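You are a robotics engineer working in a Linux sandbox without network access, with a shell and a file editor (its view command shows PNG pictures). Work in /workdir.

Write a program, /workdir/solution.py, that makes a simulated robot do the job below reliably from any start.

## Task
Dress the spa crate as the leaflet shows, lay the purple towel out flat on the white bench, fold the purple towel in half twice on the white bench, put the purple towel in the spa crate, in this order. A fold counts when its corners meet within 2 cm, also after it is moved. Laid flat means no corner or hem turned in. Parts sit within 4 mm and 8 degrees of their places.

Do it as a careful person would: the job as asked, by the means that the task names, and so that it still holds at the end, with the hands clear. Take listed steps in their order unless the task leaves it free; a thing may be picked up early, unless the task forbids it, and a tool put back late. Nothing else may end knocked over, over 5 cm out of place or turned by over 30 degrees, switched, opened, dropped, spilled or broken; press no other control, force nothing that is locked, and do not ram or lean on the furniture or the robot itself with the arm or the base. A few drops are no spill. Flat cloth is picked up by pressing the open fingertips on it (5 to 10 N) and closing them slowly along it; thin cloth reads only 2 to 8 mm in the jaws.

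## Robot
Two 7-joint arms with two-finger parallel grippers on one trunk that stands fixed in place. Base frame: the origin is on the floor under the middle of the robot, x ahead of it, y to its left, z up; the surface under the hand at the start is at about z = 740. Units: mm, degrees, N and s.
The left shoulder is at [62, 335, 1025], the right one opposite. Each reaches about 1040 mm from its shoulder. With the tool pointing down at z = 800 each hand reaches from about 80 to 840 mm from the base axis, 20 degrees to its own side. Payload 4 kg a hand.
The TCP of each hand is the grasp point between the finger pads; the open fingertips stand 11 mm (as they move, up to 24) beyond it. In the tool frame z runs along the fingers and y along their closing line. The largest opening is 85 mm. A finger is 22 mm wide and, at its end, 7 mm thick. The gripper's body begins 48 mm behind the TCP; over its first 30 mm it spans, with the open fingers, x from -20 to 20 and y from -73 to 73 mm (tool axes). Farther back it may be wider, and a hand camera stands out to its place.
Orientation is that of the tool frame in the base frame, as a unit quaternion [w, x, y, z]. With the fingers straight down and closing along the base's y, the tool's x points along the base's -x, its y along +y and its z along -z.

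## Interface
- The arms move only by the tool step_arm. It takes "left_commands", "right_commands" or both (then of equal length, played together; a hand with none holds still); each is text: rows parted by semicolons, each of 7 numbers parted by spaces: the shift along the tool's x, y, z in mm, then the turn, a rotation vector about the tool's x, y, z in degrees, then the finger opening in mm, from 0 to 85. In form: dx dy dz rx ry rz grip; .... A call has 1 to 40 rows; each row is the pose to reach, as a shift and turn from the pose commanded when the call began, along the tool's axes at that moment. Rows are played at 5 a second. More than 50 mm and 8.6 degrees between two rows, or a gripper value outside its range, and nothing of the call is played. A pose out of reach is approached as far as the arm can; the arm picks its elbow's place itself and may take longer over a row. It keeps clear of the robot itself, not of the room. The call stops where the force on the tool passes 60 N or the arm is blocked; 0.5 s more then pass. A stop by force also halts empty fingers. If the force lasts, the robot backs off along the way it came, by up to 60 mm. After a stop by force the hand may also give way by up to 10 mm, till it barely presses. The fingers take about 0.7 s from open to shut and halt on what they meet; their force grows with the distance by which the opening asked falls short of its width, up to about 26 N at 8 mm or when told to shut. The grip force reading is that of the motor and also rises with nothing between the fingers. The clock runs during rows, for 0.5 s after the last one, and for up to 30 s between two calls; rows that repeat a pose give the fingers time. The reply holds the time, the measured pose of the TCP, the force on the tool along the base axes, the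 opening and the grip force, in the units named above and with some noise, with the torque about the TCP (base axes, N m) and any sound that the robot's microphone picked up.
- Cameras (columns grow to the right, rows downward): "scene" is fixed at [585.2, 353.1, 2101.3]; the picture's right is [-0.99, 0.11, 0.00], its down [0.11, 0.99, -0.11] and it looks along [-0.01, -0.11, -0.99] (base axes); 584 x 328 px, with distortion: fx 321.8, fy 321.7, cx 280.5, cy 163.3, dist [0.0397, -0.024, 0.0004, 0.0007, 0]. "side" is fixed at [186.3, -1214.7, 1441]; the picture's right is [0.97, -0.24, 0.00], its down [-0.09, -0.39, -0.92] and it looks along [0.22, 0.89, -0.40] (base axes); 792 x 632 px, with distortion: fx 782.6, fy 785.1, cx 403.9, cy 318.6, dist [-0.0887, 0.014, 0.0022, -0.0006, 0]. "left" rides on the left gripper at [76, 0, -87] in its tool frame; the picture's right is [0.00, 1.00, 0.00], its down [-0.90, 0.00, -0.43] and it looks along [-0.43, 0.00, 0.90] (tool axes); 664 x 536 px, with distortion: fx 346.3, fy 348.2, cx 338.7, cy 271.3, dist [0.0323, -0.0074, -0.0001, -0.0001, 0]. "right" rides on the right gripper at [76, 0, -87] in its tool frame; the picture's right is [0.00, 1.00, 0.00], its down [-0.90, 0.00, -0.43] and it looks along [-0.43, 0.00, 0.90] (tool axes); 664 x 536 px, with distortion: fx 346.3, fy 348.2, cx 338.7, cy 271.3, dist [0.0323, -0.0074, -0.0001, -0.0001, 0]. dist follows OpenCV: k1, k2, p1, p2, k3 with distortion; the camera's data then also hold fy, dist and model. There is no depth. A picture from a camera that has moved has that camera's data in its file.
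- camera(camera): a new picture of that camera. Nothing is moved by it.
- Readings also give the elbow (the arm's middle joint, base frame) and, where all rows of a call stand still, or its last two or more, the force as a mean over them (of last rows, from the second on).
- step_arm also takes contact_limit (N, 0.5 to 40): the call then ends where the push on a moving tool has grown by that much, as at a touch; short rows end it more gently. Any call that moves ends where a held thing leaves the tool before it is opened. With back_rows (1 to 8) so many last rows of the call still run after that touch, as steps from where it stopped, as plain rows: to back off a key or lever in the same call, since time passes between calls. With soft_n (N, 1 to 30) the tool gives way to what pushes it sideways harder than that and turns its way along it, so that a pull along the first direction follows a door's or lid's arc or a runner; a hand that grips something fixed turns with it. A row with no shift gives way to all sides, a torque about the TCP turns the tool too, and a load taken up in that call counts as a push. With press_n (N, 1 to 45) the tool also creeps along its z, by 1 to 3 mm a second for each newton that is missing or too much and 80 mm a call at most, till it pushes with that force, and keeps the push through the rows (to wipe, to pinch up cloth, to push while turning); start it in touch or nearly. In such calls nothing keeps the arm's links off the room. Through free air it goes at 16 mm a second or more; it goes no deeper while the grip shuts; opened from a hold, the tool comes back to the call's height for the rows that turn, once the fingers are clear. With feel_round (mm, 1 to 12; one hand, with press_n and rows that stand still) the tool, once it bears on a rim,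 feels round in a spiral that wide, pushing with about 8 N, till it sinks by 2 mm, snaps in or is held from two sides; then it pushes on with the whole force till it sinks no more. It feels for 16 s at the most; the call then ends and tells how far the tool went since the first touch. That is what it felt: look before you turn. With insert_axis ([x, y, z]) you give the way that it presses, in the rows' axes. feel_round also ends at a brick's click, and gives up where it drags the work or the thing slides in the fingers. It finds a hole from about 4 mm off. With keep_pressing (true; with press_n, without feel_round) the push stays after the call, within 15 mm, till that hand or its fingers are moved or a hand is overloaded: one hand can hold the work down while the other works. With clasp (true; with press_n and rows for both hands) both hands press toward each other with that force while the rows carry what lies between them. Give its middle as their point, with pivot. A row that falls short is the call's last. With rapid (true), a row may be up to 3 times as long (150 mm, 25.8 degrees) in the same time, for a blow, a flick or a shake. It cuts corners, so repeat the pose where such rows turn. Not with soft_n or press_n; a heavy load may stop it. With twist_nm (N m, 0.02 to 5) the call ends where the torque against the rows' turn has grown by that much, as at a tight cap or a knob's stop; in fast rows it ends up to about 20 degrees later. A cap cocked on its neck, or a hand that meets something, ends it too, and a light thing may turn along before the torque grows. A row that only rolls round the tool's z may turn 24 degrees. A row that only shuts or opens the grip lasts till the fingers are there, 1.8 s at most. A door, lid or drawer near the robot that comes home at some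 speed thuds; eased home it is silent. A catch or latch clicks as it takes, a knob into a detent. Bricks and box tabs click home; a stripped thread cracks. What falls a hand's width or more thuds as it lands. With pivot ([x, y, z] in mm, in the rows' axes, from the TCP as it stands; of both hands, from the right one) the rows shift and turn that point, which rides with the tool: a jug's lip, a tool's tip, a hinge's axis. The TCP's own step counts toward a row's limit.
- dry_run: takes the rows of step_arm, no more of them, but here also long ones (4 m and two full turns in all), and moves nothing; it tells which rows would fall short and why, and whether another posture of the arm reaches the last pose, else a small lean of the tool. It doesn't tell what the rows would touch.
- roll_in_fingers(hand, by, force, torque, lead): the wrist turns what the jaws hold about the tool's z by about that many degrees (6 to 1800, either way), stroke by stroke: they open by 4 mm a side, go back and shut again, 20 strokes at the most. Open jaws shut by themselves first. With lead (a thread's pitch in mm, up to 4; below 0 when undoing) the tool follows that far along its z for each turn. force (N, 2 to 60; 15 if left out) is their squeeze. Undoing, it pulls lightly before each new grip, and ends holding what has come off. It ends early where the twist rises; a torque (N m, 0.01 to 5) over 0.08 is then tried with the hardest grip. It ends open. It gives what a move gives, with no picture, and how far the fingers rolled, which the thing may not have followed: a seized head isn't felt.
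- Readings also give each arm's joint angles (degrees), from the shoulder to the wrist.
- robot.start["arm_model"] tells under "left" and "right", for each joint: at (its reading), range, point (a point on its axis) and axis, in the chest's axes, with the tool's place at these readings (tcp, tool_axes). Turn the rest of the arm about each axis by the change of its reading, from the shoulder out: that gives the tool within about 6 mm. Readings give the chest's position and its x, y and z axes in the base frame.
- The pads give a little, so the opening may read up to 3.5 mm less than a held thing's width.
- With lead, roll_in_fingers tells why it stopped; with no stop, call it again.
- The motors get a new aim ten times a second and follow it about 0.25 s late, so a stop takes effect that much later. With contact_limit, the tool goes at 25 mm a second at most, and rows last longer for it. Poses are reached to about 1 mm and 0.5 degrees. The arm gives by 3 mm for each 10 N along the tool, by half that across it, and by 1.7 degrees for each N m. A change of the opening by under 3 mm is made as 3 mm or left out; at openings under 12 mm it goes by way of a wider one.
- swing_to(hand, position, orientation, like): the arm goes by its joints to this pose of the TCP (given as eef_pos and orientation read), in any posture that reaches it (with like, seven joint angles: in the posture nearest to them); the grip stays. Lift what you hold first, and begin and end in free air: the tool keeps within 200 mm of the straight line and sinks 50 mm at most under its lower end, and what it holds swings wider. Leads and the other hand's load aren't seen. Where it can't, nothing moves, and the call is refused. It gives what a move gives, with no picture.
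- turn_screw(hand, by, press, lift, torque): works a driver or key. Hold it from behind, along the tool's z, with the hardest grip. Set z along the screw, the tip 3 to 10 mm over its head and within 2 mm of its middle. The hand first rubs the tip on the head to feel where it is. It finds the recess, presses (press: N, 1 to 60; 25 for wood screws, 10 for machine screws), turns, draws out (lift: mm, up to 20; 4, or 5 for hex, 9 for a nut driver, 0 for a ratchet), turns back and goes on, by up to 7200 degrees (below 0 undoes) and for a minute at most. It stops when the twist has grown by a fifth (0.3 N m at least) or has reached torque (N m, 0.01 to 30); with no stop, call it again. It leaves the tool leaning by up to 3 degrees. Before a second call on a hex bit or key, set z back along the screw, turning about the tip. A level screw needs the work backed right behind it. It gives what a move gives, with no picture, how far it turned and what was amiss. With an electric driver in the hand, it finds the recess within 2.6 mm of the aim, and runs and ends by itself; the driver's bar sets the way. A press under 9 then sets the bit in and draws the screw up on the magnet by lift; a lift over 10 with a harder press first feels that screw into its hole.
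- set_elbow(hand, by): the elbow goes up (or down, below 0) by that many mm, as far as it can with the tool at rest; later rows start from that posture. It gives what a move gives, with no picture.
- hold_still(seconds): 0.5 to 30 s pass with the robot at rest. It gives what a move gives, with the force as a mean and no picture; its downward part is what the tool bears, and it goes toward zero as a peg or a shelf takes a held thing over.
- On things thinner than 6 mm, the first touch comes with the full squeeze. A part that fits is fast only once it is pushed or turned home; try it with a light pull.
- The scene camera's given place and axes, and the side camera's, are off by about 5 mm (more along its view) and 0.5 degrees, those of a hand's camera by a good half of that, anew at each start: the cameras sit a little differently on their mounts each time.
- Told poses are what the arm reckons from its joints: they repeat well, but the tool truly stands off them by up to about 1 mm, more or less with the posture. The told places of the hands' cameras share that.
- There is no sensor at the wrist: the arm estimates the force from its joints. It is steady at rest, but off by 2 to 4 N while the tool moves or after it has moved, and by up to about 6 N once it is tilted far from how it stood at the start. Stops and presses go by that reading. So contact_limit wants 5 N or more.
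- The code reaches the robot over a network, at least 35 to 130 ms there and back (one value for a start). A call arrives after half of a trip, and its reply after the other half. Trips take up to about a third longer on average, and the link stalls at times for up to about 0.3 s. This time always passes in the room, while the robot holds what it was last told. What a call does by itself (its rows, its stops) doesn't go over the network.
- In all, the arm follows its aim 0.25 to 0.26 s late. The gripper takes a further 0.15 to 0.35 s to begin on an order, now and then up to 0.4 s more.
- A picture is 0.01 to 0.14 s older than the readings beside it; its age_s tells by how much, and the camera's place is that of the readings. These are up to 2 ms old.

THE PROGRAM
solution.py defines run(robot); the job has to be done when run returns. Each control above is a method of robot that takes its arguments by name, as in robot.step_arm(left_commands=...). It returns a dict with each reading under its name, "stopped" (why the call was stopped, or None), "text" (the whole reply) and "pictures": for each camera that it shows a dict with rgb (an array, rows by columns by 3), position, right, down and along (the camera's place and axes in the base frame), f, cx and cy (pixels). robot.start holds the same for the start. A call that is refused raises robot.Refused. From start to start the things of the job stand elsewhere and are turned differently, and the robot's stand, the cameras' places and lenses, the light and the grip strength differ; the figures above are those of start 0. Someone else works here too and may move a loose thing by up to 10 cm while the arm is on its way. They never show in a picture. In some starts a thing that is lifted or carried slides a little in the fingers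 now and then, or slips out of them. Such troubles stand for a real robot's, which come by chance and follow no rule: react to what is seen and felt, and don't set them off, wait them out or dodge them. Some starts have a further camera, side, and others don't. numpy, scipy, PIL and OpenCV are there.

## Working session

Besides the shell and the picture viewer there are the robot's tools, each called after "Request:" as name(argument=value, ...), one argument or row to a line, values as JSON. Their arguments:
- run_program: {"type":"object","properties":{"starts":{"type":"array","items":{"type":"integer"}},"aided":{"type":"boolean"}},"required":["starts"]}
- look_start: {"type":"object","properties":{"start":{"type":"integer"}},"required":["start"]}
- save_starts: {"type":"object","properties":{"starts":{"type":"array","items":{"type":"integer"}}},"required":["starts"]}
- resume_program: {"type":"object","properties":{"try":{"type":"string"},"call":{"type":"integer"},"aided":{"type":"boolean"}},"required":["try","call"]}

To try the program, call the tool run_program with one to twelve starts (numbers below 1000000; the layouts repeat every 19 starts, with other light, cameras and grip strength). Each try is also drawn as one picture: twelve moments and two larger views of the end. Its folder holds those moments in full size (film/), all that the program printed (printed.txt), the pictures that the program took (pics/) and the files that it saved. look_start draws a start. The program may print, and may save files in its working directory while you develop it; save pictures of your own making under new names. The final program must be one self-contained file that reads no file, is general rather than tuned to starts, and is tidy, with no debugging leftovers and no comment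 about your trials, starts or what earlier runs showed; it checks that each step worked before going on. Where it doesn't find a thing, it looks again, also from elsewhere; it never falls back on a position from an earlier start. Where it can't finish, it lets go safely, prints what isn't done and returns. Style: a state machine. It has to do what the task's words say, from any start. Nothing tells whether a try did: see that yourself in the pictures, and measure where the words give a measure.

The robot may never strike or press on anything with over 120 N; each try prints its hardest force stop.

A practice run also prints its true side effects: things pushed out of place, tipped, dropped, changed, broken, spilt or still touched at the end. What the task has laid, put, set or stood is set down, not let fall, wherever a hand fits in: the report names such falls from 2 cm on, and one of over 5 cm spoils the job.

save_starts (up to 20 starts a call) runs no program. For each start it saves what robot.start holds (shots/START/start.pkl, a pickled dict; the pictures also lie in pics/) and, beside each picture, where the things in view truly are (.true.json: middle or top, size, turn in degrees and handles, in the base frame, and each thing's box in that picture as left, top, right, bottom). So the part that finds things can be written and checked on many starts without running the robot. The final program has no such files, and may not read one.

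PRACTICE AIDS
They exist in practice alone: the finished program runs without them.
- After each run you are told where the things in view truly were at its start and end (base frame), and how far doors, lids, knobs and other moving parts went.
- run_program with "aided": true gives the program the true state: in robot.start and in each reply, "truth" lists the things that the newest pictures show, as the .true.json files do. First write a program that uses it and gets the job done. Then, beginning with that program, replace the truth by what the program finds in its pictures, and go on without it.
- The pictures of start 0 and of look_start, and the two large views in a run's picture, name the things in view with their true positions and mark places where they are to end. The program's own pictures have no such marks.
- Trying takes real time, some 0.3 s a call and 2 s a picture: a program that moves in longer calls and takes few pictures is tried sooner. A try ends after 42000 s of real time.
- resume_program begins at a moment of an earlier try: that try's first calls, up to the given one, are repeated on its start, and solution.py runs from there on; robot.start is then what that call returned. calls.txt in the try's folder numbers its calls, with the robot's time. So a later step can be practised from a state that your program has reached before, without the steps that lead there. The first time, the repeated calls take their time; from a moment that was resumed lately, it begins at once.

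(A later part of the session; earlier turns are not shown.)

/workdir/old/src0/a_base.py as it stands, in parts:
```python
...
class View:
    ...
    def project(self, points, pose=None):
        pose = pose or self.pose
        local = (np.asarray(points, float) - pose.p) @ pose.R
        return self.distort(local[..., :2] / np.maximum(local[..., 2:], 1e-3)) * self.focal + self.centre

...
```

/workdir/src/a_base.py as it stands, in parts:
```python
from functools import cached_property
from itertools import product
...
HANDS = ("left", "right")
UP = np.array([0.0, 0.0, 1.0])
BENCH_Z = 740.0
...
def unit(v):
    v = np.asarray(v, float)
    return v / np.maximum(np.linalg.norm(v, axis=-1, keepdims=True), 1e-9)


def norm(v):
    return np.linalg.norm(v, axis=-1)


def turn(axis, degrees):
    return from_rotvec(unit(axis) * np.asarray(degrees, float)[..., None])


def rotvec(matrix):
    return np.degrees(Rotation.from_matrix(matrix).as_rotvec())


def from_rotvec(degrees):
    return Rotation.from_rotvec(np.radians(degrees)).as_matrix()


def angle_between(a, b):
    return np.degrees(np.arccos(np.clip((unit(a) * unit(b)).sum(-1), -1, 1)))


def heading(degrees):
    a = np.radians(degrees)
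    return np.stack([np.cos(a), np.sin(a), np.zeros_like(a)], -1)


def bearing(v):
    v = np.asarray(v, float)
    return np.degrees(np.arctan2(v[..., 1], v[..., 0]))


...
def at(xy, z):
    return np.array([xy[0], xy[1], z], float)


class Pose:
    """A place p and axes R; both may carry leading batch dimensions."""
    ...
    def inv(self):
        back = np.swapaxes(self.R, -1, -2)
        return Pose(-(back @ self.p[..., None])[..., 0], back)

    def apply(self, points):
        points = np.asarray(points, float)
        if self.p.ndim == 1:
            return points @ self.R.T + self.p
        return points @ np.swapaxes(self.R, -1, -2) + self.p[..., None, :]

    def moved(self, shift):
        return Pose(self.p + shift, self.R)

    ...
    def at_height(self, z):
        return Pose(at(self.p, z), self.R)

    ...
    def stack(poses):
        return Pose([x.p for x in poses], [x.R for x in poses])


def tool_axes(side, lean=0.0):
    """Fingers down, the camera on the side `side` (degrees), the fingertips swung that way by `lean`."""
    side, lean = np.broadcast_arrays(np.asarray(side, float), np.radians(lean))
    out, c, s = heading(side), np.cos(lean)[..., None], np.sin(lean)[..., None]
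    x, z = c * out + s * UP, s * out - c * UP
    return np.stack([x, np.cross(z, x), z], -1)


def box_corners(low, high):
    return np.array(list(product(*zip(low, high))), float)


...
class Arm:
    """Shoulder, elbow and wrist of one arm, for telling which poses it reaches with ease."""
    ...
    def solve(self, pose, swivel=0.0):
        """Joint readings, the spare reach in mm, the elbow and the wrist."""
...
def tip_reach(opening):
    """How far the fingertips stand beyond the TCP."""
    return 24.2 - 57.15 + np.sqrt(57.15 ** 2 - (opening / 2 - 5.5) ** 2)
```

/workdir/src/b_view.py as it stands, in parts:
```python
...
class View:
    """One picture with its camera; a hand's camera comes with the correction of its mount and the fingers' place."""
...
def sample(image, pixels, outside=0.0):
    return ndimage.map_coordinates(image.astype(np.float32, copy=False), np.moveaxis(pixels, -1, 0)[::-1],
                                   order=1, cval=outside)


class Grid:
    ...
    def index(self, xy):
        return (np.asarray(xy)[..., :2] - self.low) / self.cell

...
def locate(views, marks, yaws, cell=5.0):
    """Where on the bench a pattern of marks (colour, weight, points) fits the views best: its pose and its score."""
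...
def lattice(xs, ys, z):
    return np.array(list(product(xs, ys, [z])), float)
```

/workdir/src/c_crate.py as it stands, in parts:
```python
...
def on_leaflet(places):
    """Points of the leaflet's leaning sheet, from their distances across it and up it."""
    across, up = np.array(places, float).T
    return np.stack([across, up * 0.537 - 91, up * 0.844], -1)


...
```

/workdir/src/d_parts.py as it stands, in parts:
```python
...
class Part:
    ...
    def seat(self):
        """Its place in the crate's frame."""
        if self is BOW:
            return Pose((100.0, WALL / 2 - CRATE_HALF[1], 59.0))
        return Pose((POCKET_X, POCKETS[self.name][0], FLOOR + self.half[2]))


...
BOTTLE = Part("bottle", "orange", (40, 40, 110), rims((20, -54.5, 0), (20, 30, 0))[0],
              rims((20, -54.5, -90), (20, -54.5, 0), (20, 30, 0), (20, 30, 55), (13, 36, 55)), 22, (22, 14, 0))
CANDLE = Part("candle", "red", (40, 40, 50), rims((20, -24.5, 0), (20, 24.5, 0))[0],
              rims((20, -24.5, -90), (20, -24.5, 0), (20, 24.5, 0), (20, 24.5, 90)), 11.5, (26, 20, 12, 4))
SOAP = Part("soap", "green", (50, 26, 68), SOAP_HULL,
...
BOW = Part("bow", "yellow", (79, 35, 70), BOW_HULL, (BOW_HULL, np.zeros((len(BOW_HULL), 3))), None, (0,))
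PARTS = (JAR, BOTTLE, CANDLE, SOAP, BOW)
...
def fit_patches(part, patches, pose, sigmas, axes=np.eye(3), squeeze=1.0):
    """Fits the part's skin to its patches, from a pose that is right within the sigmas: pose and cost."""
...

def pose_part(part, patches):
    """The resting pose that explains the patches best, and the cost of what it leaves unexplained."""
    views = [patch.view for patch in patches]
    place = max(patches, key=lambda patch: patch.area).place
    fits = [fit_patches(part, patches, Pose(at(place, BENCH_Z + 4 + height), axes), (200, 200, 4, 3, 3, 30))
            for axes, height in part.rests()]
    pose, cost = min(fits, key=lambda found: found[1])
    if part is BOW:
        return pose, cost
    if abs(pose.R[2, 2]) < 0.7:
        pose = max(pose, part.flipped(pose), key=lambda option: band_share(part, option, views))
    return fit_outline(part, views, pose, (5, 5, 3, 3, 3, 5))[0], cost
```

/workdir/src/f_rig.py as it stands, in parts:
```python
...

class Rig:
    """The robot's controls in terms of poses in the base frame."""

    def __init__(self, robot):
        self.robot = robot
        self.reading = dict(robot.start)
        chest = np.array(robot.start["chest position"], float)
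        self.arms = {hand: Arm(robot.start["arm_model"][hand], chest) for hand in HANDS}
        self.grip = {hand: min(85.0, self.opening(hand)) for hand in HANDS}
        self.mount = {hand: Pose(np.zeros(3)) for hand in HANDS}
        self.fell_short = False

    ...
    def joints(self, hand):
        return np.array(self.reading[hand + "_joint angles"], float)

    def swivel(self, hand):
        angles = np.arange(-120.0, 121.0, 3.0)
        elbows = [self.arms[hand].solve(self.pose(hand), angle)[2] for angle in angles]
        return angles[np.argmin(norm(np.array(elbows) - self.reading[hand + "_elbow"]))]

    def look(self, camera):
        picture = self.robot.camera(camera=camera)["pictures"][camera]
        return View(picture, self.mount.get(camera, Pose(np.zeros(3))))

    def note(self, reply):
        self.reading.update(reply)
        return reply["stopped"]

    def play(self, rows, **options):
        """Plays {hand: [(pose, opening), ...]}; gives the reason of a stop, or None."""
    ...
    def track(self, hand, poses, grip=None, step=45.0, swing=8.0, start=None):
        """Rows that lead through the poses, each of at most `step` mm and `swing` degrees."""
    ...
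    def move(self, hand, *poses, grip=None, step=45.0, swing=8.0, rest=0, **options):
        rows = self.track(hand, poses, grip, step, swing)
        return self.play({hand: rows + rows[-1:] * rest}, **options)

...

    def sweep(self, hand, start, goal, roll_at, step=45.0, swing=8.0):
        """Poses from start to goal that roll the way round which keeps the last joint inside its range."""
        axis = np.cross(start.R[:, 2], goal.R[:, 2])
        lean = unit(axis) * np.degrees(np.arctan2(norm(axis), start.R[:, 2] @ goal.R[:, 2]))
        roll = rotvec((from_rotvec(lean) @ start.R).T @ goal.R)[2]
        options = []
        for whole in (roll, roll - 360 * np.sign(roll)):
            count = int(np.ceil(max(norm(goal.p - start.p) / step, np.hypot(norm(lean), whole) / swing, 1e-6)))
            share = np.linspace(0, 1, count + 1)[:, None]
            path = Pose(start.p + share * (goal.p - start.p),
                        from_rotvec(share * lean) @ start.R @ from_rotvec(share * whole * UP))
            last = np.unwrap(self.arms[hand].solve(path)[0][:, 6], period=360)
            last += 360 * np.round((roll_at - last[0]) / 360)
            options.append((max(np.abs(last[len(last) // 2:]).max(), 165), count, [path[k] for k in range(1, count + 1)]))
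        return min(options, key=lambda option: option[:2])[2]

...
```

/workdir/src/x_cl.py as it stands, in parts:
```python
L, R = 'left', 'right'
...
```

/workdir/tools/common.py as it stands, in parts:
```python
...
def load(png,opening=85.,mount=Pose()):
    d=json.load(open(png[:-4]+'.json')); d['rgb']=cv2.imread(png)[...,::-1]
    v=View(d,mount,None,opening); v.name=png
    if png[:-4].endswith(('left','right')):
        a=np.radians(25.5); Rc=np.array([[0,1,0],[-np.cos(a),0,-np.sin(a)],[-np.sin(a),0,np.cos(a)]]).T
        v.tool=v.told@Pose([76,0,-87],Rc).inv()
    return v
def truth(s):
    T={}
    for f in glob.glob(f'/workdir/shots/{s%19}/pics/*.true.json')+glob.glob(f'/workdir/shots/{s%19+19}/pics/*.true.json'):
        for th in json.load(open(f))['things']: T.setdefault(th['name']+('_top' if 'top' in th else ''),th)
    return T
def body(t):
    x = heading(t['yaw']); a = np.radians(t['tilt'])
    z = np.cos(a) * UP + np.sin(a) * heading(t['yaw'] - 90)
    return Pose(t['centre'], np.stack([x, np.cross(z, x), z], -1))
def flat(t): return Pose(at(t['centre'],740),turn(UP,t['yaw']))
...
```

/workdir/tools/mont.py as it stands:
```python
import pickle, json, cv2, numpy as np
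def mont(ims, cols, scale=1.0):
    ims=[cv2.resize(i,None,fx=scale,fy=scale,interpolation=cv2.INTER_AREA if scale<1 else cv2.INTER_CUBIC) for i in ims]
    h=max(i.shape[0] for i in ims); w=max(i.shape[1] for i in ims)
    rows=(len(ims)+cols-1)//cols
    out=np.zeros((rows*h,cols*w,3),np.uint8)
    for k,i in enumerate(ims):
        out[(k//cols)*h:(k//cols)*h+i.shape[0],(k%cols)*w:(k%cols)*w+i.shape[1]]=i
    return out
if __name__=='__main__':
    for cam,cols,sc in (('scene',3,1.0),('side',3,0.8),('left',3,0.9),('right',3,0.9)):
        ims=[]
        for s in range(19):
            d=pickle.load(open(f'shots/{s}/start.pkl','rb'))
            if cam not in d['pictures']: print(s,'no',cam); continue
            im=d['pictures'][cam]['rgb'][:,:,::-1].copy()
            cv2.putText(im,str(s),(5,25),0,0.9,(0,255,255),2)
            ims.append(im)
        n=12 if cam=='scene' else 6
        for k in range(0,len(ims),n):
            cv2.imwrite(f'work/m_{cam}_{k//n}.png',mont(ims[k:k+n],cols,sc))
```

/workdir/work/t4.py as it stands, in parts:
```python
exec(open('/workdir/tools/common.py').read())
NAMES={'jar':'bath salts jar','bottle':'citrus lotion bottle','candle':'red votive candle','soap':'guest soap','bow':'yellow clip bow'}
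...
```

```bash
cd /workdir; python3 - <<'E'
exec(open('/workdir/tools/common.py').read())
print({tuple(truth(s)['white bench_top']['top'])+(truth(s)['white bench_top']['yaw'],) for s in range(19)})
s=open('src/d_parts.py').read()
s=s.replace('''    pose, cost = min(fits, key=lambda found: found[1])
    if part is BOW:
        return pose, cost
''','''    if part is BOW:
        return min(fits, key=lambda found: found[1] + 40 * notch_share(found[0], patches))
    pose, cost = min(fits, key=lambda found: found[1])
    if len(patches) > 1:
        pose, cost = min((pose, cost), fit_patches(part, patches, pose, (30, 30, 15, 12, 12, 30)),
                         key=lambda found: found[1] + 2 * (found[0] is not pose))
''')
s=s.replace('''def pose_part(part''','''def notch_share(pose, patches):
    """How much yellow lies in the two notches beside the bow's clip."""
    notches = pose.apply([(x, 4, z) for x in (-21, -15, 15, 21) for z in (-31, -25)])
    return np.mean([sample(patch.mask, patch.view.project(notches)) for patch in patches])


def pose_part(part''')
open('src/d_parts.py','w').write(s)
E
cat > src/e_plan.py <<'E'


# ---------------------------------------------------------------- what stands where

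CLEAR_Z = BENCH_Z + 130


class Solid:
    """A box, or a cylinder about its z."""

    def __init__(self, pose, half, round_=False):
        self.pose, self.half, self.round = pose, np.asarray(half, float), round_

    @staticmethod
    def span(frame, low, high):
        return Solid(frame @ Pose(np.add(low, high) / 2), np.subtract(high, low) / 2)

    def distance(self, points):
        local = np.abs((points - self.pose.p) @ self.pose.R)
        if self.round:
            local = np.stack([np.hypot(local[..., 0], local[..., 1]), local[..., 2]], -1)
        over = local - self.half[-local.shape[-1]:]
        return norm(np.maximum(over, 0)) + np.minimum(over.max(-1), 0)

    def corners(self):
        return self.pose.apply(box_corners(-self.half, self.half))


BENCH = Solid.span(Pose(), (198, -400, 0), (978, 780, BENCH_Z))
SURROUNDINGS = [Solid.span(Pose(), (980, -2000, 0), (2000, 2000, 3000)),
                Solid.span(Pose(), (-1000, 790, 0), (2000, 2000, 3000)),
                Solid.span(Pose(), (-1000, -2000, 0), (2000, -590, 1150)),
                Solid.span(Pose(), (-200, -260, 0), (160, 260, 1150))]


def part_solids(part, pose):
    if part is BOW:
        return [Solid.span(pose, (-39, -12, -19), (39, 14, 32)), Solid.span(pose, (-8, -5, -35), (8, 8, 0))]
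    if part is BOTTLE:
        return [Solid(pose @ Pose((0, 0, -10)), (20, 20, 45), True), Solid(pose, (13, 13, 55), True)]
    return [Solid(pose, part.half, part.round)]


class Scene:
    """What has been found so far."""

    def __init__(self):
        self.crate = self.board = self.leaflet = self.towel = None
        self.loose, self.seated = {}, {}

    def place_of(self, part):
        return self.crate @ self.seated[part] if part in self.seated else self.loose.get(part)

    def things(self, without=None):
        """The solids on the bench."""
        solids = [self.towel] if self.towel else []
        if self.leaflet:
            solids.append(Solid(self.leaflet @ Pose(on_leaflet([(0, 150)])[0], turn((1, 0, 0), 57.5)), (220, 160, 10)))
        if self.board:
            solids += [Solid.span(self.board, (-70, -115, 0), (70, 115, 8)),
                       Solid.span(self.board, (-17, -90, 0), (17, -79, 26))]
        if self.crate:
            (x, y), spans = CRATE_HALF, []
            spans += [((-x, -y, 0), (x, y, FLOOR)), ((-x, -y, 0), (INSERT_EDGE, y, INSERT_TOP))]
            spans += [((u, -y, 0), (u + WALL, y, RIM)) for u in (-x, x - WALL)]
            spans += [((-x, v, 0), (x, v + WALL, RIM)) for v in (-y, y - WALL)]
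            solids += [Solid.span(self.crate, *span) for span in spans]
        for part in PARTS:
            if part is not without and self.place_of(part):
                solids += part_solids(part, self.place_of(part))
        return solids

    def solids(self, without=None):
        return [BENCH, *SURROUNDINGS, *self.things(without)]


FINGER_BALLS = 14


def hand_balls(opening):
    """Balls that fill the hand, the fingers' first: their middles in the tool's frame, and their radii."""
    half, tip = np.asarray(opening) / 2, tip_reach(np.asarray(opening))
    finger = [(x, half + 4, tip - 3.5, 4) for x in (-7.5, 0, 7.5)]
    finger += [(x, half + r, tip - back, r) for x in (-5, 5) for back, r in ((16, 6.5), (30, 8))]
    sides = [(0, half + 13, tip - 48, 17), (0, 44 + half / 5, -65, 24), (0, 22, -68, 22), (81, 12, -97, 30)]
    balls = [(x, side * y, z, r) for group in (finger, sides) for x, y, z, r in group for side in (1, -1)]
    balls += [(0, 0, -68, 22), (50, 0, -125, 28)] + [(0, 0, z, 50) for z in range(-120, -330, -50)]
    return (np.stack([np.stack(np.broadcast_arrays(x, y, z, half)[:3], -1) for x, y, z, _ in balls], -2),
            np.array([ball[3] for ball in balls]))


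def clearance(tools, opening, solids, first=0):
    """How far the hand keeps from the solids, up to 40 mm."""
    middles, radii = hand_balls(opening)
    points, room = tools.apply(middles)[..., first:, :], np.full(tools.p.shape[:-1], 40.0)
    for solid in solids:
        if room.size and solid.distance(tools.p).min() < 420:
            room = np.minimum(room, (solid.distance(points) - radii[first:]).min(-1))
    return room


# ---------------------------------------------------------------- choosing grasps and views

class Grasps:
    """The ways to take a part as it rests: tool poses in the part's frame, the widths taken and each one's worth."""

    def __init__(self, part, pose):
        up = pose.R[2]
        if part is BOW:
            sides, leans, lifts = (90,), np.arange(-100.0, -17, 5), (9,)
        else:
            sides = bearing(up) + np.arange(0.0, 360, 15) if part.round else np.arange(0.0, 360, 90)
            leans, lifts = np.arange(-127.5, 128, 7.5), (0,) if up[2] > 0.7 else (0, 6, 12)
        side, lean, hold, lift = np.array(list(product(sides, leans, part.holds, lifts))).T
        tool = Pose(hold[:, None] * UP + lift[:, None] * up, tool_axes(side, lean))
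        width = 2 * (np.full(len(side), part.half[0]) if part.round else np.abs(tool.R[:, :, 1]) @ part.half)
        on_pad = tool.inv().apply(np.arange(-part.half[2], part.hull[:, 2].max(), 1.0)[:, None] * UP)
        depth = tip_reach(width)[:, None] - on_pad[..., 2]
        bearing_length = ((np.abs(on_pad[..., 0]) < 10) & (depth > 2) & (depth < 36)).sum(1)
        worth = np.minimum(bearing_length, 26) - 0.2 * hold
        if part is BOW:
            worth = 20 - 0.3 * np.abs(lean + 25)
        keep = (np.abs(tool.R[:, :, 1] @ up) < 0.32) & (tool.R[:, :, 2] @ up < -0.42) & (bearing_length >= 11)
        keep &= clearance(tool, width, part_solids(part, Pose()), FINGER_BALLS + 2) > 0
        self.tool, self.width, self.worth = tool[keep], width[keep], worth[keep]
        self.seats = (np.abs(lean) < (38 if part is BOW else 61))[keep]

    def merits(self, arm, poses, solids, wanted, gaps):
        """For each pose of the part and each grasp wanted: how well the arm does it, and with what opening."""
        merit = np.full((len(poses.p), len(self.width)), -np.inf)
        opening = np.zeros(merit.shape)
        row, column = np.nonzero(np.broadcast_to(wanted, merit.shape))
        tools = poses[row] @ self.tool[column]
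        ease = np.minimum(arm.ease(tools), arm.ease(tools.moved(130 * UP)) + 5)
        row, column, tools, ease = row[ease > 3], column[ease > 3], tools[ease > 3], ease[ease > 3]
        shut = clearance(tools, self.width[column], solids)
        base = 9 * np.sqrt(np.minimum(ease, 35)) - 0.15 * angle_between(tools.R[..., 2], -UP)
        for gap in gaps:
            width = np.minimum(self.width[column] + gap, 85)
            room = np.minimum(shut, clearance(tools, width, solids))
            value = np.where(room > 1, base + 10 * np.sqrt(np.clip(room, 0, 9)) + 3 * np.sqrt(gap), -np.inf)
            better = value > merit[row, column]
            merit[row[better], column[better]], opening[row[better], column[better]] = value[better], width[better]
        return merit, opening


@dataclass
class Transfer:
    """One way to carry a part: to its seat (goal in the crate's frame) or to a free place (goal in the base frame)."""
    merit: float
    hand: str
    grasp: Pose
    width: float
    take_opening: float
    leave_opening: float
    goal: Pose
    to_seat: bool


TAKE_GAPS, LEAVE_GAPS = (8, 15, 28), (7, 14)


def best_transfers(arms, scene, part, pose, goals, frame=None):
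    """For each hand the best transfer of the part to one of the goals, which lie in the frame if one is given."""
    grasps, solids = Grasps(part, pose), scene.solids(part)
    for hand, arm in arms.items():
        wanted = grasps.seats if frame else True
        take, take_opening = (x[0] for x in grasps.merits(arm, Pose.stack([pose]), solids, wanted, TAKE_GAPS))
        leave, leave_opening = grasps.merits(arm, (frame or Pose()) @ goals, solids, take > -np.inf, LEAVE_GAPS)
        total = take + leave + grasps.worth
        for k in range(len(total)) if total.size else ():
            g = total[k].argmax()
            if total[k, g] > -np.inf:
                yield k, Transfer(total[k, g], hand, grasps.tool[g], grasps.width[g], take_opening[g],
                                  leave_opening[k, g], goals[k], frame is not None)


def seats_of(part):
    spins = (0.0,) if part is BOW else np.arange(0.0, 360, 30 if part.round else 180)
    return part.seat() @ Pose(R=turn(UP, spins))


def plan_seating(arms, scene, part, pose):
    transfers = [t for _, t in best_transfers(arms, scene, part, pose, seats_of(part), scene.crate)]
    return max(transfers, key=lambda t: t.merit + 8 * (t.hand == "right"), default=None)


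def plan_staging(arms, scene, part, pose):
    """A transfer to a free place on the bench, turned so that the part can be taken to its seat from there."""
    up, things = pose.R[2], scene.things(part)
    if part is BOW:
        rest_up, height = np.array([0, np.sin(np.radians(80)), np.cos(np.radians(80))]), 13.0
    else:
        k = np.abs(up).argmax()
        rest_up = unit(up * [1, 1, 0]) if part.round and k < 2 else np.sign(up) * np.eye(3)[k]
        height = part.half[k]
    axes = pose.R @ turn(np.cross(rest_up, up), angle_between(rest_up, up))
    spots = lattice(np.arange(300.0, 760, 45), np.arange(-320.0, 450, 45), BENCH_Z + height)
    room = np.min([solid.distance(spots - (height - 4) * UP) for solid in things], axis=0)
    spots = spots[np.argsort(norm(spots[:, :2] - (430, -80)) - 6 * np.minimum(room, 110))[:10]]
    stages = Pose(np.repeat(spots, 12, 0), np.tile(turn(UP, np.arange(0.0, 360, 30)) @ axes, (len(spots), 1, 1)))
    grasps, solids, onward = Grasps(part, stages[0]), scene.solids(part), np.full(len(stages.p), -np.inf)
    for arm in arms.values():
        leave = grasps.merits(arm, scene.crate @ seats_of(part), solids, grasps.seats, LEAVE_GAPS)[0].max(0)
        leave += grasps.worth
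        wanted = (leave > -np.inf) & (leave >= np.sort(leave)[-60:][0])
        onward = np.maximum(onward, (grasps.merits(arm, stages, solids, wanted, TAKE_GAPS[-1:])[0] + leave).max(1))
    best = np.argsort(-onward)[:16]
    transfers = [replace(t, merit=min(t.merit, onward[best[k]]) + 0.1 * (t.merit + onward[best[k]] - 400))
                 for k, t in best_transfers(arms, scene, part, pose, stages[best]) if onward[best[k]] > -np.inf]
    return max(transfers, key=lambda t: t.merit + 8 * (t.hand == "right"), default=None)


def tilted(side, lean, toward):
    """Fingers down with the camera on one side, then the fingertips swung toward any side."""
    return turn(np.cross(heading(toward), UP), lean) @ tool_axes(side)


def plan_view(arm, scene, target, distance, slant, near, unlike=(), unlike_rolls=(), low=CLEAR_Z):
    """A pose that shows the target above the fingers from about that slant, and from other sides than given."""
    side, lean, toward = np.array(list(product(np.arange(0.0, 360, 20), (0, 12, 24, 36, 48), np.arange(0.0, 360, 30)))).T
    axes = tilted(side, lean, toward)
    gaze = axes @ (-0.19, 0, 0.982)
    tools = Pose(target - distance * gaze - axes @ (76, 0, -87), axes)
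    floor = Solid.span(Pose(), (0, -1000, 0), (1000, 1000, low))
    merit = np.minimum(arm.ease(tools), 22) + 3 * np.minimum(clearance(tools, 85, [floor, *scene.solids()]), 15)
    merit -= 0.6 * np.abs(angle_between(gaze, -UP) - slant) + 0.015 * norm(tools.p - near.p)
    merit -= 0.04 * angle_between(axes[:, :, 0], near.R[:, 0]) + 0.05 * np.abs(axes[:, 2, 1]) * 90
    for eye in unlike:
        merit += 0.6 * np.minimum(angle_between(gaze, target - eye), 50)
    for other in unlike_rolls:
        merit += 0.3 * np.minimum(angle_between(axes[:, :, 0], other.R[:, 0]), 100)
    return tools[np.where(arm.ease(tools) > 8, merit, merit - 100).argmax()]
E
sed -i 's/^from functools import cached_property/from dataclasses import dataclass, replace\nfrom functools import cached_property/' src/a_base.py
cat > work/t5.py <<'E'
exec(open('/workdir/tools/common.py').read())
NAMES={'jar':'bath salts jar','bottle':'citrus lotion bottle','candle':'red votive candle','soap':'guest soap','bow':'yellow clip bow'}
def setup(s):
    st=pickle.load(open(f'shots/{s}/start.pkl','rb')); T=truth(s)
    arms={h:Arm(st['arm_model'][h],np.array(st['chest position'])) for h in HANDS}
    sc=Scene(); sc.crate=flat(T['spa crate']); v=[load(f'shots/{s}/pics/000_scene.png')]
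    sc.leaflet,_=locate(v,LEAFLET_MARKS,np.arange(-130,-49,3.))
    if 'spa goods board' in T: sc.board=flat(T['spa goods board'])
    for p in PARTS:
        if NAMES[p.name] in T: sc.loose[p]=body(T[NAMES[p.name]])
    return arms,sc
def show(t,arms,sc,part,pose):
    if t is None: return 'NONE'
    a=pose@t.grasp; b=(sc.crate@t.goal if t.to_seat else t.goal)@t.grasp; so=sc.solids(part)
    return '%s m%.0f h%.0f w%.0f/%.0f/%.0f e%.0f/%.0f c%.0f/%.0f l%.0f/%.0f'%(t.hand[0],t.merit,t.grasp.p[2],t.width,t.take_opening,t.leave_opening,arms[t.hand].ease(a),arms[t.hand].ease(b),clearance(a,t.take_opening,so),clearance(b,t.leave_opening,so),angle_between(a.R[:,2],-UP),angle_between(b.R[:,2],-UP))+('' if t.to_seat else ' @%d,%d'%tuple(t.goal.p[:2]))
if __name__=='__main__':
  for s in range(19):
    arms,sc=setup(s); out=[]; t0=time.time()
    for part in PARTS:
        if part not in sc.loose: out.append(part.name+' ?'); continue
        pose=sc.loose[part]; t=plan_seating(arms,sc,part,pose); o=''
        if t is None or t.merit<175:
            o=part.name+' '+show(t,arms,sc,part,pose)+' || '+show(plan_staging(arms,sc,part,pose),arms,sc,part,pose); out.append(o)
        elif s<2: out.append(part.name+' '+show(t,arms,sc,part,pose))
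        sc.seated[part]=part.seat(); del sc.loose[part]
    print(s,'%.0fs'%(time.time()-t0),'\n     '.join(out))
E
python3 work/t5.py
```

```text
{(588.0, 190.0, 740.0, -90.0)}
0 13s jar r m213 h24 w46/74/60 e39/38 c40/15 l8/8
     bottle r m212 h14 w40/68/54 e36/44 c40/9 l15/15
     candle r m162 h26 w40/68/54 e20/41 c20/2 l30/30 || r m184 h12 w40/68/54 e19/47 c7/15 l38/38 @390,-140
     soap r m209 h24 w50/78/64 e41/47 c40/9 l0/0
     bow NONE || r m163 h2 w79/85/85 e41/40 c9/9 l15/15 @435,-140
1 3s jar r m215 h24 w46/74/60 e45/35 c40/17 l0/0
     bottle r m199 h14 w40/68/54 e31/34 c17/11 l38/38
     candle r m182 h26 w40/68/54 e34/45 c32/2 l30/30
     soap r m202 h24 w50/78/64 e34/48 c34/8 l20/8
     bow NONE || r m164 h2 w79/85/85 e34/30 c17/9 l20/20 @525,-185
2 3s bow NONE || l m183 h3 w79/85/85 e31/42 c8/10 l4/5 @300,-275
3 2s bow NONE || r m135 h2 w79/85/85 e22/38 c10/10 l10/10 @390,-5
4 3s candle NONE || r m158 h4 w40/55/54 e29/34 c3/2 l27/27 @390,-185
     bow NONE || r m166 h2 w79/85/85 e32/49 c9/9 l20/20 @480,-230
5 3s soap NONE || r m154 h4 w50/78/64 e29/19 c10/6 l8/8 @300,85
     bow NONE || l m185 h2 w79/85/85 e43/46 c4/11 l0/0 @345,-230
6 4s bow NONE || NONE
7 5s candle r m172 h26 w40/68/47 e43/38 c13/2 l30/60 || r m174 h4 w40/68/54 e41/34 c13/10 l30/30 @300,-185
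     bow NONE || l m180 h-0 w79/85/85 e42/42 c6/10 l6/5 @300,-230
8 6s candle r m170 h26 w40/68/47 e41/23 c13/5 l30/60 || r m179 h4 w40/68/54 e45/36 c13/10 l38/38 @345,-275
     bow NONE || r m141 h2 w79/85/85 e12/28 c9/9 l20/20 @345,-230
9 8s candle r m166 h26 w40/68/54 e26/26 c25/2 l30/30 || r m192 h12 w40/68/54 e34/35 c13/15 l38/37 @345,-95
10 5s bow NONE || NONE
11 3s soap r m151 h24 w50/78/64 e12/15 c25/7 l38/38 || r m198 h4 w50/78/64 e37/36 c23/18 l15/15 @345,-95
12 4s jar NONE || r m198 h4 w46/74/60 e36/28 c15/15 l8/8 @660,-5
     bow NONE || l m153 h3 w79/85/85 e42/39 c8/10 l6/5 @300,-275
13 3s bow NONE || r m159 h2 w79/85/85 e31/17 c9/9 l20/20 @525,-185
14 6s candle r m172 h26 w40/68/47 e31/35 c32/2 l30/30 || r m188 h12 w40/68/54 e30/41 c18/15 l30/30 @345,-95
     bow NONE || r m151 h2 w79/85/85 e18/36 c4/9 l15/15 @345,-50
15 4s candle NONE || r m175 h4 w40/68/54 e39/36 c13/10 l15/15 @435,-275
     soap r m168 h24 w50/78/64 e12/28 c25/7 l38/38 || r m211 h4 w26/54/40 e48/31 c20/14 l15/15 @345,-140
     bow r m146 h2 w79/85/85 e8/10 c16/12 l45/35 || r m187 h2 w79/85/85 e30/35 c18/10 l5/5 @525,-140
16 3s soap NONE || r m182 h4 w26/54/40 e10/44 c16/14 l30/30 @300,-95
     bow NONE || l m182 h-1 w79/85/85 e37/39 c9/10 l23/5 @300,-275
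17 3s bow NONE || r m152 h2 w79/85/85 e33/33 c9/9 l17/15 @345,130
18 4s bottle NONE || r m186 h0 w40/68/54 e39/13 c15/11 l0/0 @435,-320
     bow NONE || r m149 h0 w79/85/85 e18/42 c7/9 l11/20 @435,-320
```

```bash
cd /workdir; sed -i 's/11.5, (26, 20, 12, 4))/11.5, (30, 26, 20, 12, 4))/' src/d_parts.py; cat > work/t6.py <<'E'
src=open('/workdir/work/t5.py').read(); exec(src[:src.index("if __name__")])
for s in range(19):
    arms,sc=setup(s)
    for part in PARTS[:4]: sc.seated[part]=part.seat()
    pose=sc.loose[BOW]; g=Grasps(BOW,pose); so=sc.solids(BOW); k=np.nonzero(g.seats)[0]
    a=pose@g.tool[k]; b=sc.crate@BOW.seat()@g.tool[k]
    f=lambda x:x.round().astype(int)
    print(s,pose.p[:2],round(pose.yaw),f(angle_between(a.R[:,:,2],-UP)),'take e',f(arms['right'].ease(a)),f(arms['right'].ease(a.moved(130*UP))),'c',f(clearance(a,85,so)),'leave R',f(arms['right'].ease(b)),'L',f(arms['left'].ease(b)),'c',f(clearance(b,85,so)))
E
python3 work/t6.py
```

```text
0 [ 713. -162.] 162 [45 50 55 60] take e [-45 -52 -59 -66] [-48 -53 -58 -63] c [8 8 8 8] leave R [23 29 26 16] L [13  6  2  4] c [12 13 14 14]
1 [ 450. -218.] -7 [45 50 55 60] take e [ -6  -9 -12 -15] [18 12  7  3] c [16 16 16 16] leave R [29 33 26 17] L [5 0 1 7] c [12 13 14 14]
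2 [ 385. -219.] 78 [36 41 46 51] take e [-8 -9 -9 -9] [-5 -5 -6 -6] c [ 9 10 10  7] leave R [39 44 49 48] L [30 37 43 50] c [14 14 15 15]
3 [ 446. -121.] -153 [45 50 55 60] take e [8 6 4 3] [20 17 15 13] c [8 8 8 8] leave R [ -7 -16 -25 -35] L [ 2  9  4 -1] c [12 13 14 14]
4 [ 766. -312.] 151 [45 50 55 60] take e [-58 -65 -72 -78] [-60 -65 -70 -75] c [8 8 8 8] leave R [34 40 46 50] L [30 36 42 48] c [12 13 14 14]
5 [ 410. -170.] -28 [45 50 55 60] take e [-2 -1 -1  0] [  1  -7 -16 -17] c [5 4 4 4] leave R [23 23 25 28] L [46 42 39 36] c [12 13 14 14]
6 [ 828. -115.] 54 [45 50 55 60] take e [-113 -121 -128 -135] [-115 -121 -127 -132] c [ -81  -96 -110 -122] leave R [21 13  5 -4] L [-4  0  8  0] c [12 13 14 14]
7 [ 399. -246.] -130 [56 61] take e [-4 -2] [ -8 -13] c [-14 -25] leave R [12 15] L [36 34] c [11 12]
8 [ 669. -173.] 85 [45 50 55 60] take e [-58 -67 -76 -84] [-60 -68 -75 -82] c [  8   8   0 -15] leave R [20 20 21 24] L [40 37 33 30] c [12 13 14 14]
9 [ 658. -160.] -77 [45 50 55 60] take e [-18 -19 -20 -20] [ -7 -14 -16 -18] c [8 8 8 8] leave R [33 33 34 36] L [41 46 49 44] c [12 13 14 14]
10 [ 671. -267.] 91 [45 50 55 60] take e [-55 -65 -74 -82] [-57 -65 -73 -79] c [  5   5  -3 -18] leave R [ 16   6  -5 -16] L [ 8 11 17 19] c [12 13 14 14]
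11 [ 588. -139.] -178 [45 50 55 60] take e [23 21 15 10] [16 12  8  4] c [8 8 8 5] leave R [22 24 29 34] L [50 48 43 39] c [12 13 14 14]
12 [ 382. -235.] 96 [34 39 44 49] take e [-16 -16 -16 -16] [-15 -15 -15 -15] c [5 5 5 5] leave R [12 10  8  5] L [ 0 -3  2  7] c [14 14 15 16]
13 [ 789. -156.] -46 [45 50 55 60] take e [16 20 18 10] [20 20 23 27] c [8 8 8 8] leave R [ -9 -17 -18 -19] L [16 16 15 16] c [12 13 14 14]
14 [ 418. -224.] 14 [45 50 55 60] take e [-2 -4 -6 -7] [13 10  7  4] c [2 2 2 3] leave R [35 40 45 50] L [23 31 38 45] c [12 13 14 14]
15 [ 497. -109.] 1 [45 50 55 60] take e [ 8  3 -1 -4] [28 22 16 12] c [16 16 16 16] leave R [10 15 21 18] L [35 34 32 29] c [12 13 14 14]
16 [ 409. -201.] -81 [63] take e [-19] [-21] c [-64] leave R [3] L [28] c [10]
17 [377. -81.] 6 [43 48 53 58] take e [-12 -17 -20 -17] [18 11  5 -1] c [7 8 8 9] leave R [ 15   7  -2 -11] L [-2  3 10  3] c [13 13 14 15]
18 [ 350. -134.] -124 [54 59 64] take e [-20 -18 -17] [ 2 -3 -7] c [-75 -87 -98] leave R [-70 -64 -57] L [12  9  6] c [11 12 13]
```

```bash
cd /workdir; python3 - <<'E'
s=open('src/e_plan.py').read()
old=s[s.index("    spots = lattice(np.arange(300.0"):s.index("    stages = Pose(np.repeat")]
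s=s.replace(old,'''    spots = lattice(np.arange(290.0, 860, 35), np.arange(-320.0, 450, 35), BENCH_Z + height)
    room = np.min([solid.distance(spots - (height - 4) * UP) for solid in things], axis=0)
    chosen = []
    for k in np.argsort(0.05 * norm(spots - pose.p) - np.minimum(room, 100)):
        if room[k] > min(norm(part.half) + 12, room.max() - 1) and all(norm(spots[k] - spot) > 65 for spot in chosen):
            chosen.append(spots[k])
    spots = np.array(chosen)
''')
s=s.replace("np.sort(leave)[-60:][0]","np.sort(leave)[-30:][0]").replace("np.argsort(-onward)[:16]","np.argsort(-onward)[:40]")
open('src/e_plan.py','w').write(s)
s=open('src/f_rig.py').read()
s=s.replace("self.mount = {hand: Pose(np.zeros(3)) for hand in HANDS}","self.mount = {hand: Pose() for hand in HANDS}")
old=s[s.index("    def look(self"):s.index("    def note(self")]
s=s.replace(old,'''    def look(self, camera):
        picture = self.robot.camera(camera=camera)["pictures"][camera]
        if camera not in HANDS:
            return View(picture)
        return View(picture, self.mount[camera], self.pose(camera), self.opening(camera))

''')
old=s[s.index("    def sweep(self"):]
s=s.replace(old,'''    def sweep(self, hand, start, goal, solids):
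        """Poses from start to goal, by the roll and the detour that keep the joints free and the hand clear."""
        arm, axis = self.arms[hand], np.cross(start.R[:, 2], goal.R[:, 2])
        lean = unit(axis) * angle_between(start.R[:, 2], goal.R[:, 2])
        roll = rotvec((from_rotvec(lean) @ start.R).T @ goal.R)[2]
        middle = (start.p + goal.p) / 2
        outward = unit(at(middle - arm.shoulder, 0))
        inward = (at(arm.shoulder + 520 * outward, middle[2]) - middle) * 0.7
        upright = np.cross(unit(start.R[:, 2] + goal.R[:, 2]), unit(0.4 * outward - UP)) * 57
        options = []
        for whole, bulge, swing in product((roll, roll - 360 * np.sign(roll)), (0 * UP, inward), (0 * UP, upright)):
            count = int(np.ceil(max((norm(goal.p - start.p) + 2 * norm(bulge)) / 45,
                                    (np.hypot(norm(lean), whole) + 2 * norm(swing)) / 8, 1e-6)))
            share = np.linspace(0, 1, count + 1)[:, None]
            arc = np.sin(np.pi * share)
            path = Pose(start.p + share * (goal.p - start.p) + arc * bulge,
                        from_rotvec(arc * swing) @ from_rotvec(share * lean) @ start.R @ from_rotvec(share * whole * UP))
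            last = np.unwrap(arm.solve(path)[0][:, 6], period=360)
            last += 360 * np.round((self.joints(hand)[6] - last[0]) / 360)
            ease = np.minimum(arm.ease(path), 160 - np.abs(last))[count // 6:]
            room = clearance(path, self.grip[hand], solids)
            options.append((min(ease.min(), 14) + 3 * min(room.min(), 15) - 0.15 * count, path))
        path = max(options, key=lambda option: option[0])[1]
        return [path[k] for k in range(1, len(path.p))]

    def route(self, hand, goal, height, solids, grip=None, step=45.0):
        """Rows up to a height, across and down to the goal."""
        here = self.pose(hand)
        start, end = here.at_height(max(here.p[2], height)), goal.at_height(max(goal.p[2], height))
        poses = [start] * int(start.p[2] > here.p[2] + 1) + self.sweep(hand, start, end, solids)
        return self.track(hand, poses + [goal] * int(end.p[2] > goal.p[2] + 1), grip, step + 0.1, 8.1)

    def swing(self, hand, goal):
        """Goes by the joints into the usual posture, elbow up; tells whether it did."""
        x, y, z, w = Rotation.from_matrix(goal.R).as_quat().tolist()
        try:
            return not self.note(self.robot.swing_to(hand=hand, position=goal.p.tolist(), orientation=[w, x, y, z],
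                                                     like=self.arms[hand].solve(goal)[0].tolist()))
        except self.robot.Refused:
            return False

    def travel(self, goals, height, solids, grip=None, step=45.0):
        """Takes each hand to its goal over everything lower than the height; tells whether they got there."""
        for hand in goals:
            if abs(self.swivel(hand)) > 30 and self.pose(hand).p[2] > CLEAR_Z:
                self.note(self.robot.set_elbow(hand=hand, by=200))
        stopped = self.play({hand: self.route(hand, goal, height, solids, grip, step) for hand, goal in goals.items()})
        if self.fell_short:
            for hand, goal in goals.items():
                if not self.is_at(hand, goal):
                    self.move(hand, self.pose(hand).at_height(max(self.pose(hand).p[2], 1020)))
                    self.swing(hand, PARKS[hand])
                    stopped = self.play({hand: self.route(hand, goal, height, solids, grip, step)})
        return (not stopped or self.fell_short) and all(self.is_at(hand, goal) for hand, goal in goals.items())

    def is_at(self, hand, goal):
        miss = goal.inv() @ self.pose(hand)
        return norm(miss.p) < 6 and norm(rotvec(miss.R)) < 3
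''')
s=s.replace('''class Rig:''','''PARKS = {"left": Pose((430, 540, 1100), tool_axes(10, 12)), "right": Pose((440, -370, 1100), tool_axes(15, 12))}


class Rig:''')
open('src/f_rig.py','w').write(s)
E
sed -i 's/t.merit<175/t.merit<150/; s/elif s<2/elif s<0/' work/t5.py; python3 work/t5.py
```

```text
0 5s bow NONE || r m176 h2 w79/85/85 e37/43 c10/10 l10/10 @640,-320
1 4s bow NONE || r m176 h2 w79/85/85 e29/43 c17/9 l15/15 @675,-285
2 4s bow NONE || l m183 h3 w79/85/85 e31/39 c8/10 l4/5 @290,-285
3 1s bow NONE || r m156 h2 w79/85/85 e29/36 c9/9 l20/20 @570,-320
4 4s candle NONE || r m156 h4 w40/55/54 e11/37 c2/10 l30/30 @605,-180
     bow NONE || r m167 h2 w79/85/85 e32/38 c9/9 l20/20 @640,-180
5 3s soap NONE || r m168 h4 w50/78/64 e31/31 c10/5 l15/15 @570,-320
     bow NONE || l m185 h2 w79/85/85 e43/45 c4/11 l0/0 @290,-250
6 4s bow NONE || NONE
7 2s bow NONE || l m180 h-0 w79/85/85 e33/42 c6/11 l11/0 @325,-250
8 2s bow NONE || r m150 h2 w79/85/85 e10/34 c9/9 l15/15 @430,-320
9 2s 
10 5s bow NONE || NONE
11 3s 
12 5s jar NONE || r m199 h4 w46/74/60 e43/35 c10/8 l15/15 @675,-5
     bow NONE || l m161 h3 w79/85/85 e37/35 c8/10 l1/10 @675,30
13 3s bow NONE || r m171 h2 w79/85/85 e31/30 c9/9 l20/20 @745,-5
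14 2s bow NONE || r m160 h2 w79/85/85 e20/44 c2/9 l20/20 @710,-320
15 4s candle NONE || r m178 h4 w40/68/54 e33/47 c14/11 l8/8 @605,-250
     bow r m146 h2 w79/85/85 e8/10 c16/12 l45/35 || r m188 h2 w79/85/85 e26/40 c19/11 l0/0 @640,-215
16 4s soap NONE || r m176 h4 w26/54/40 e10/28 c16/14 l30/30 @290,-215
     bow NONE || l m183 h-1 w79/85/85 e37/39 c9/10 l23/5 @710,415
17 2s bow NONE || r m162 h2 w79/85/85 e33/47 c9/9 l17/15 @675,-320
18 4s bottle NONE || r m192 h0 w40/68/54 e39/30 c15/11 l0/0 @710,-215
     bow NONE || l m158 h0 w79/85/85 e35/47 c8/10 l1/10 @675,380
```

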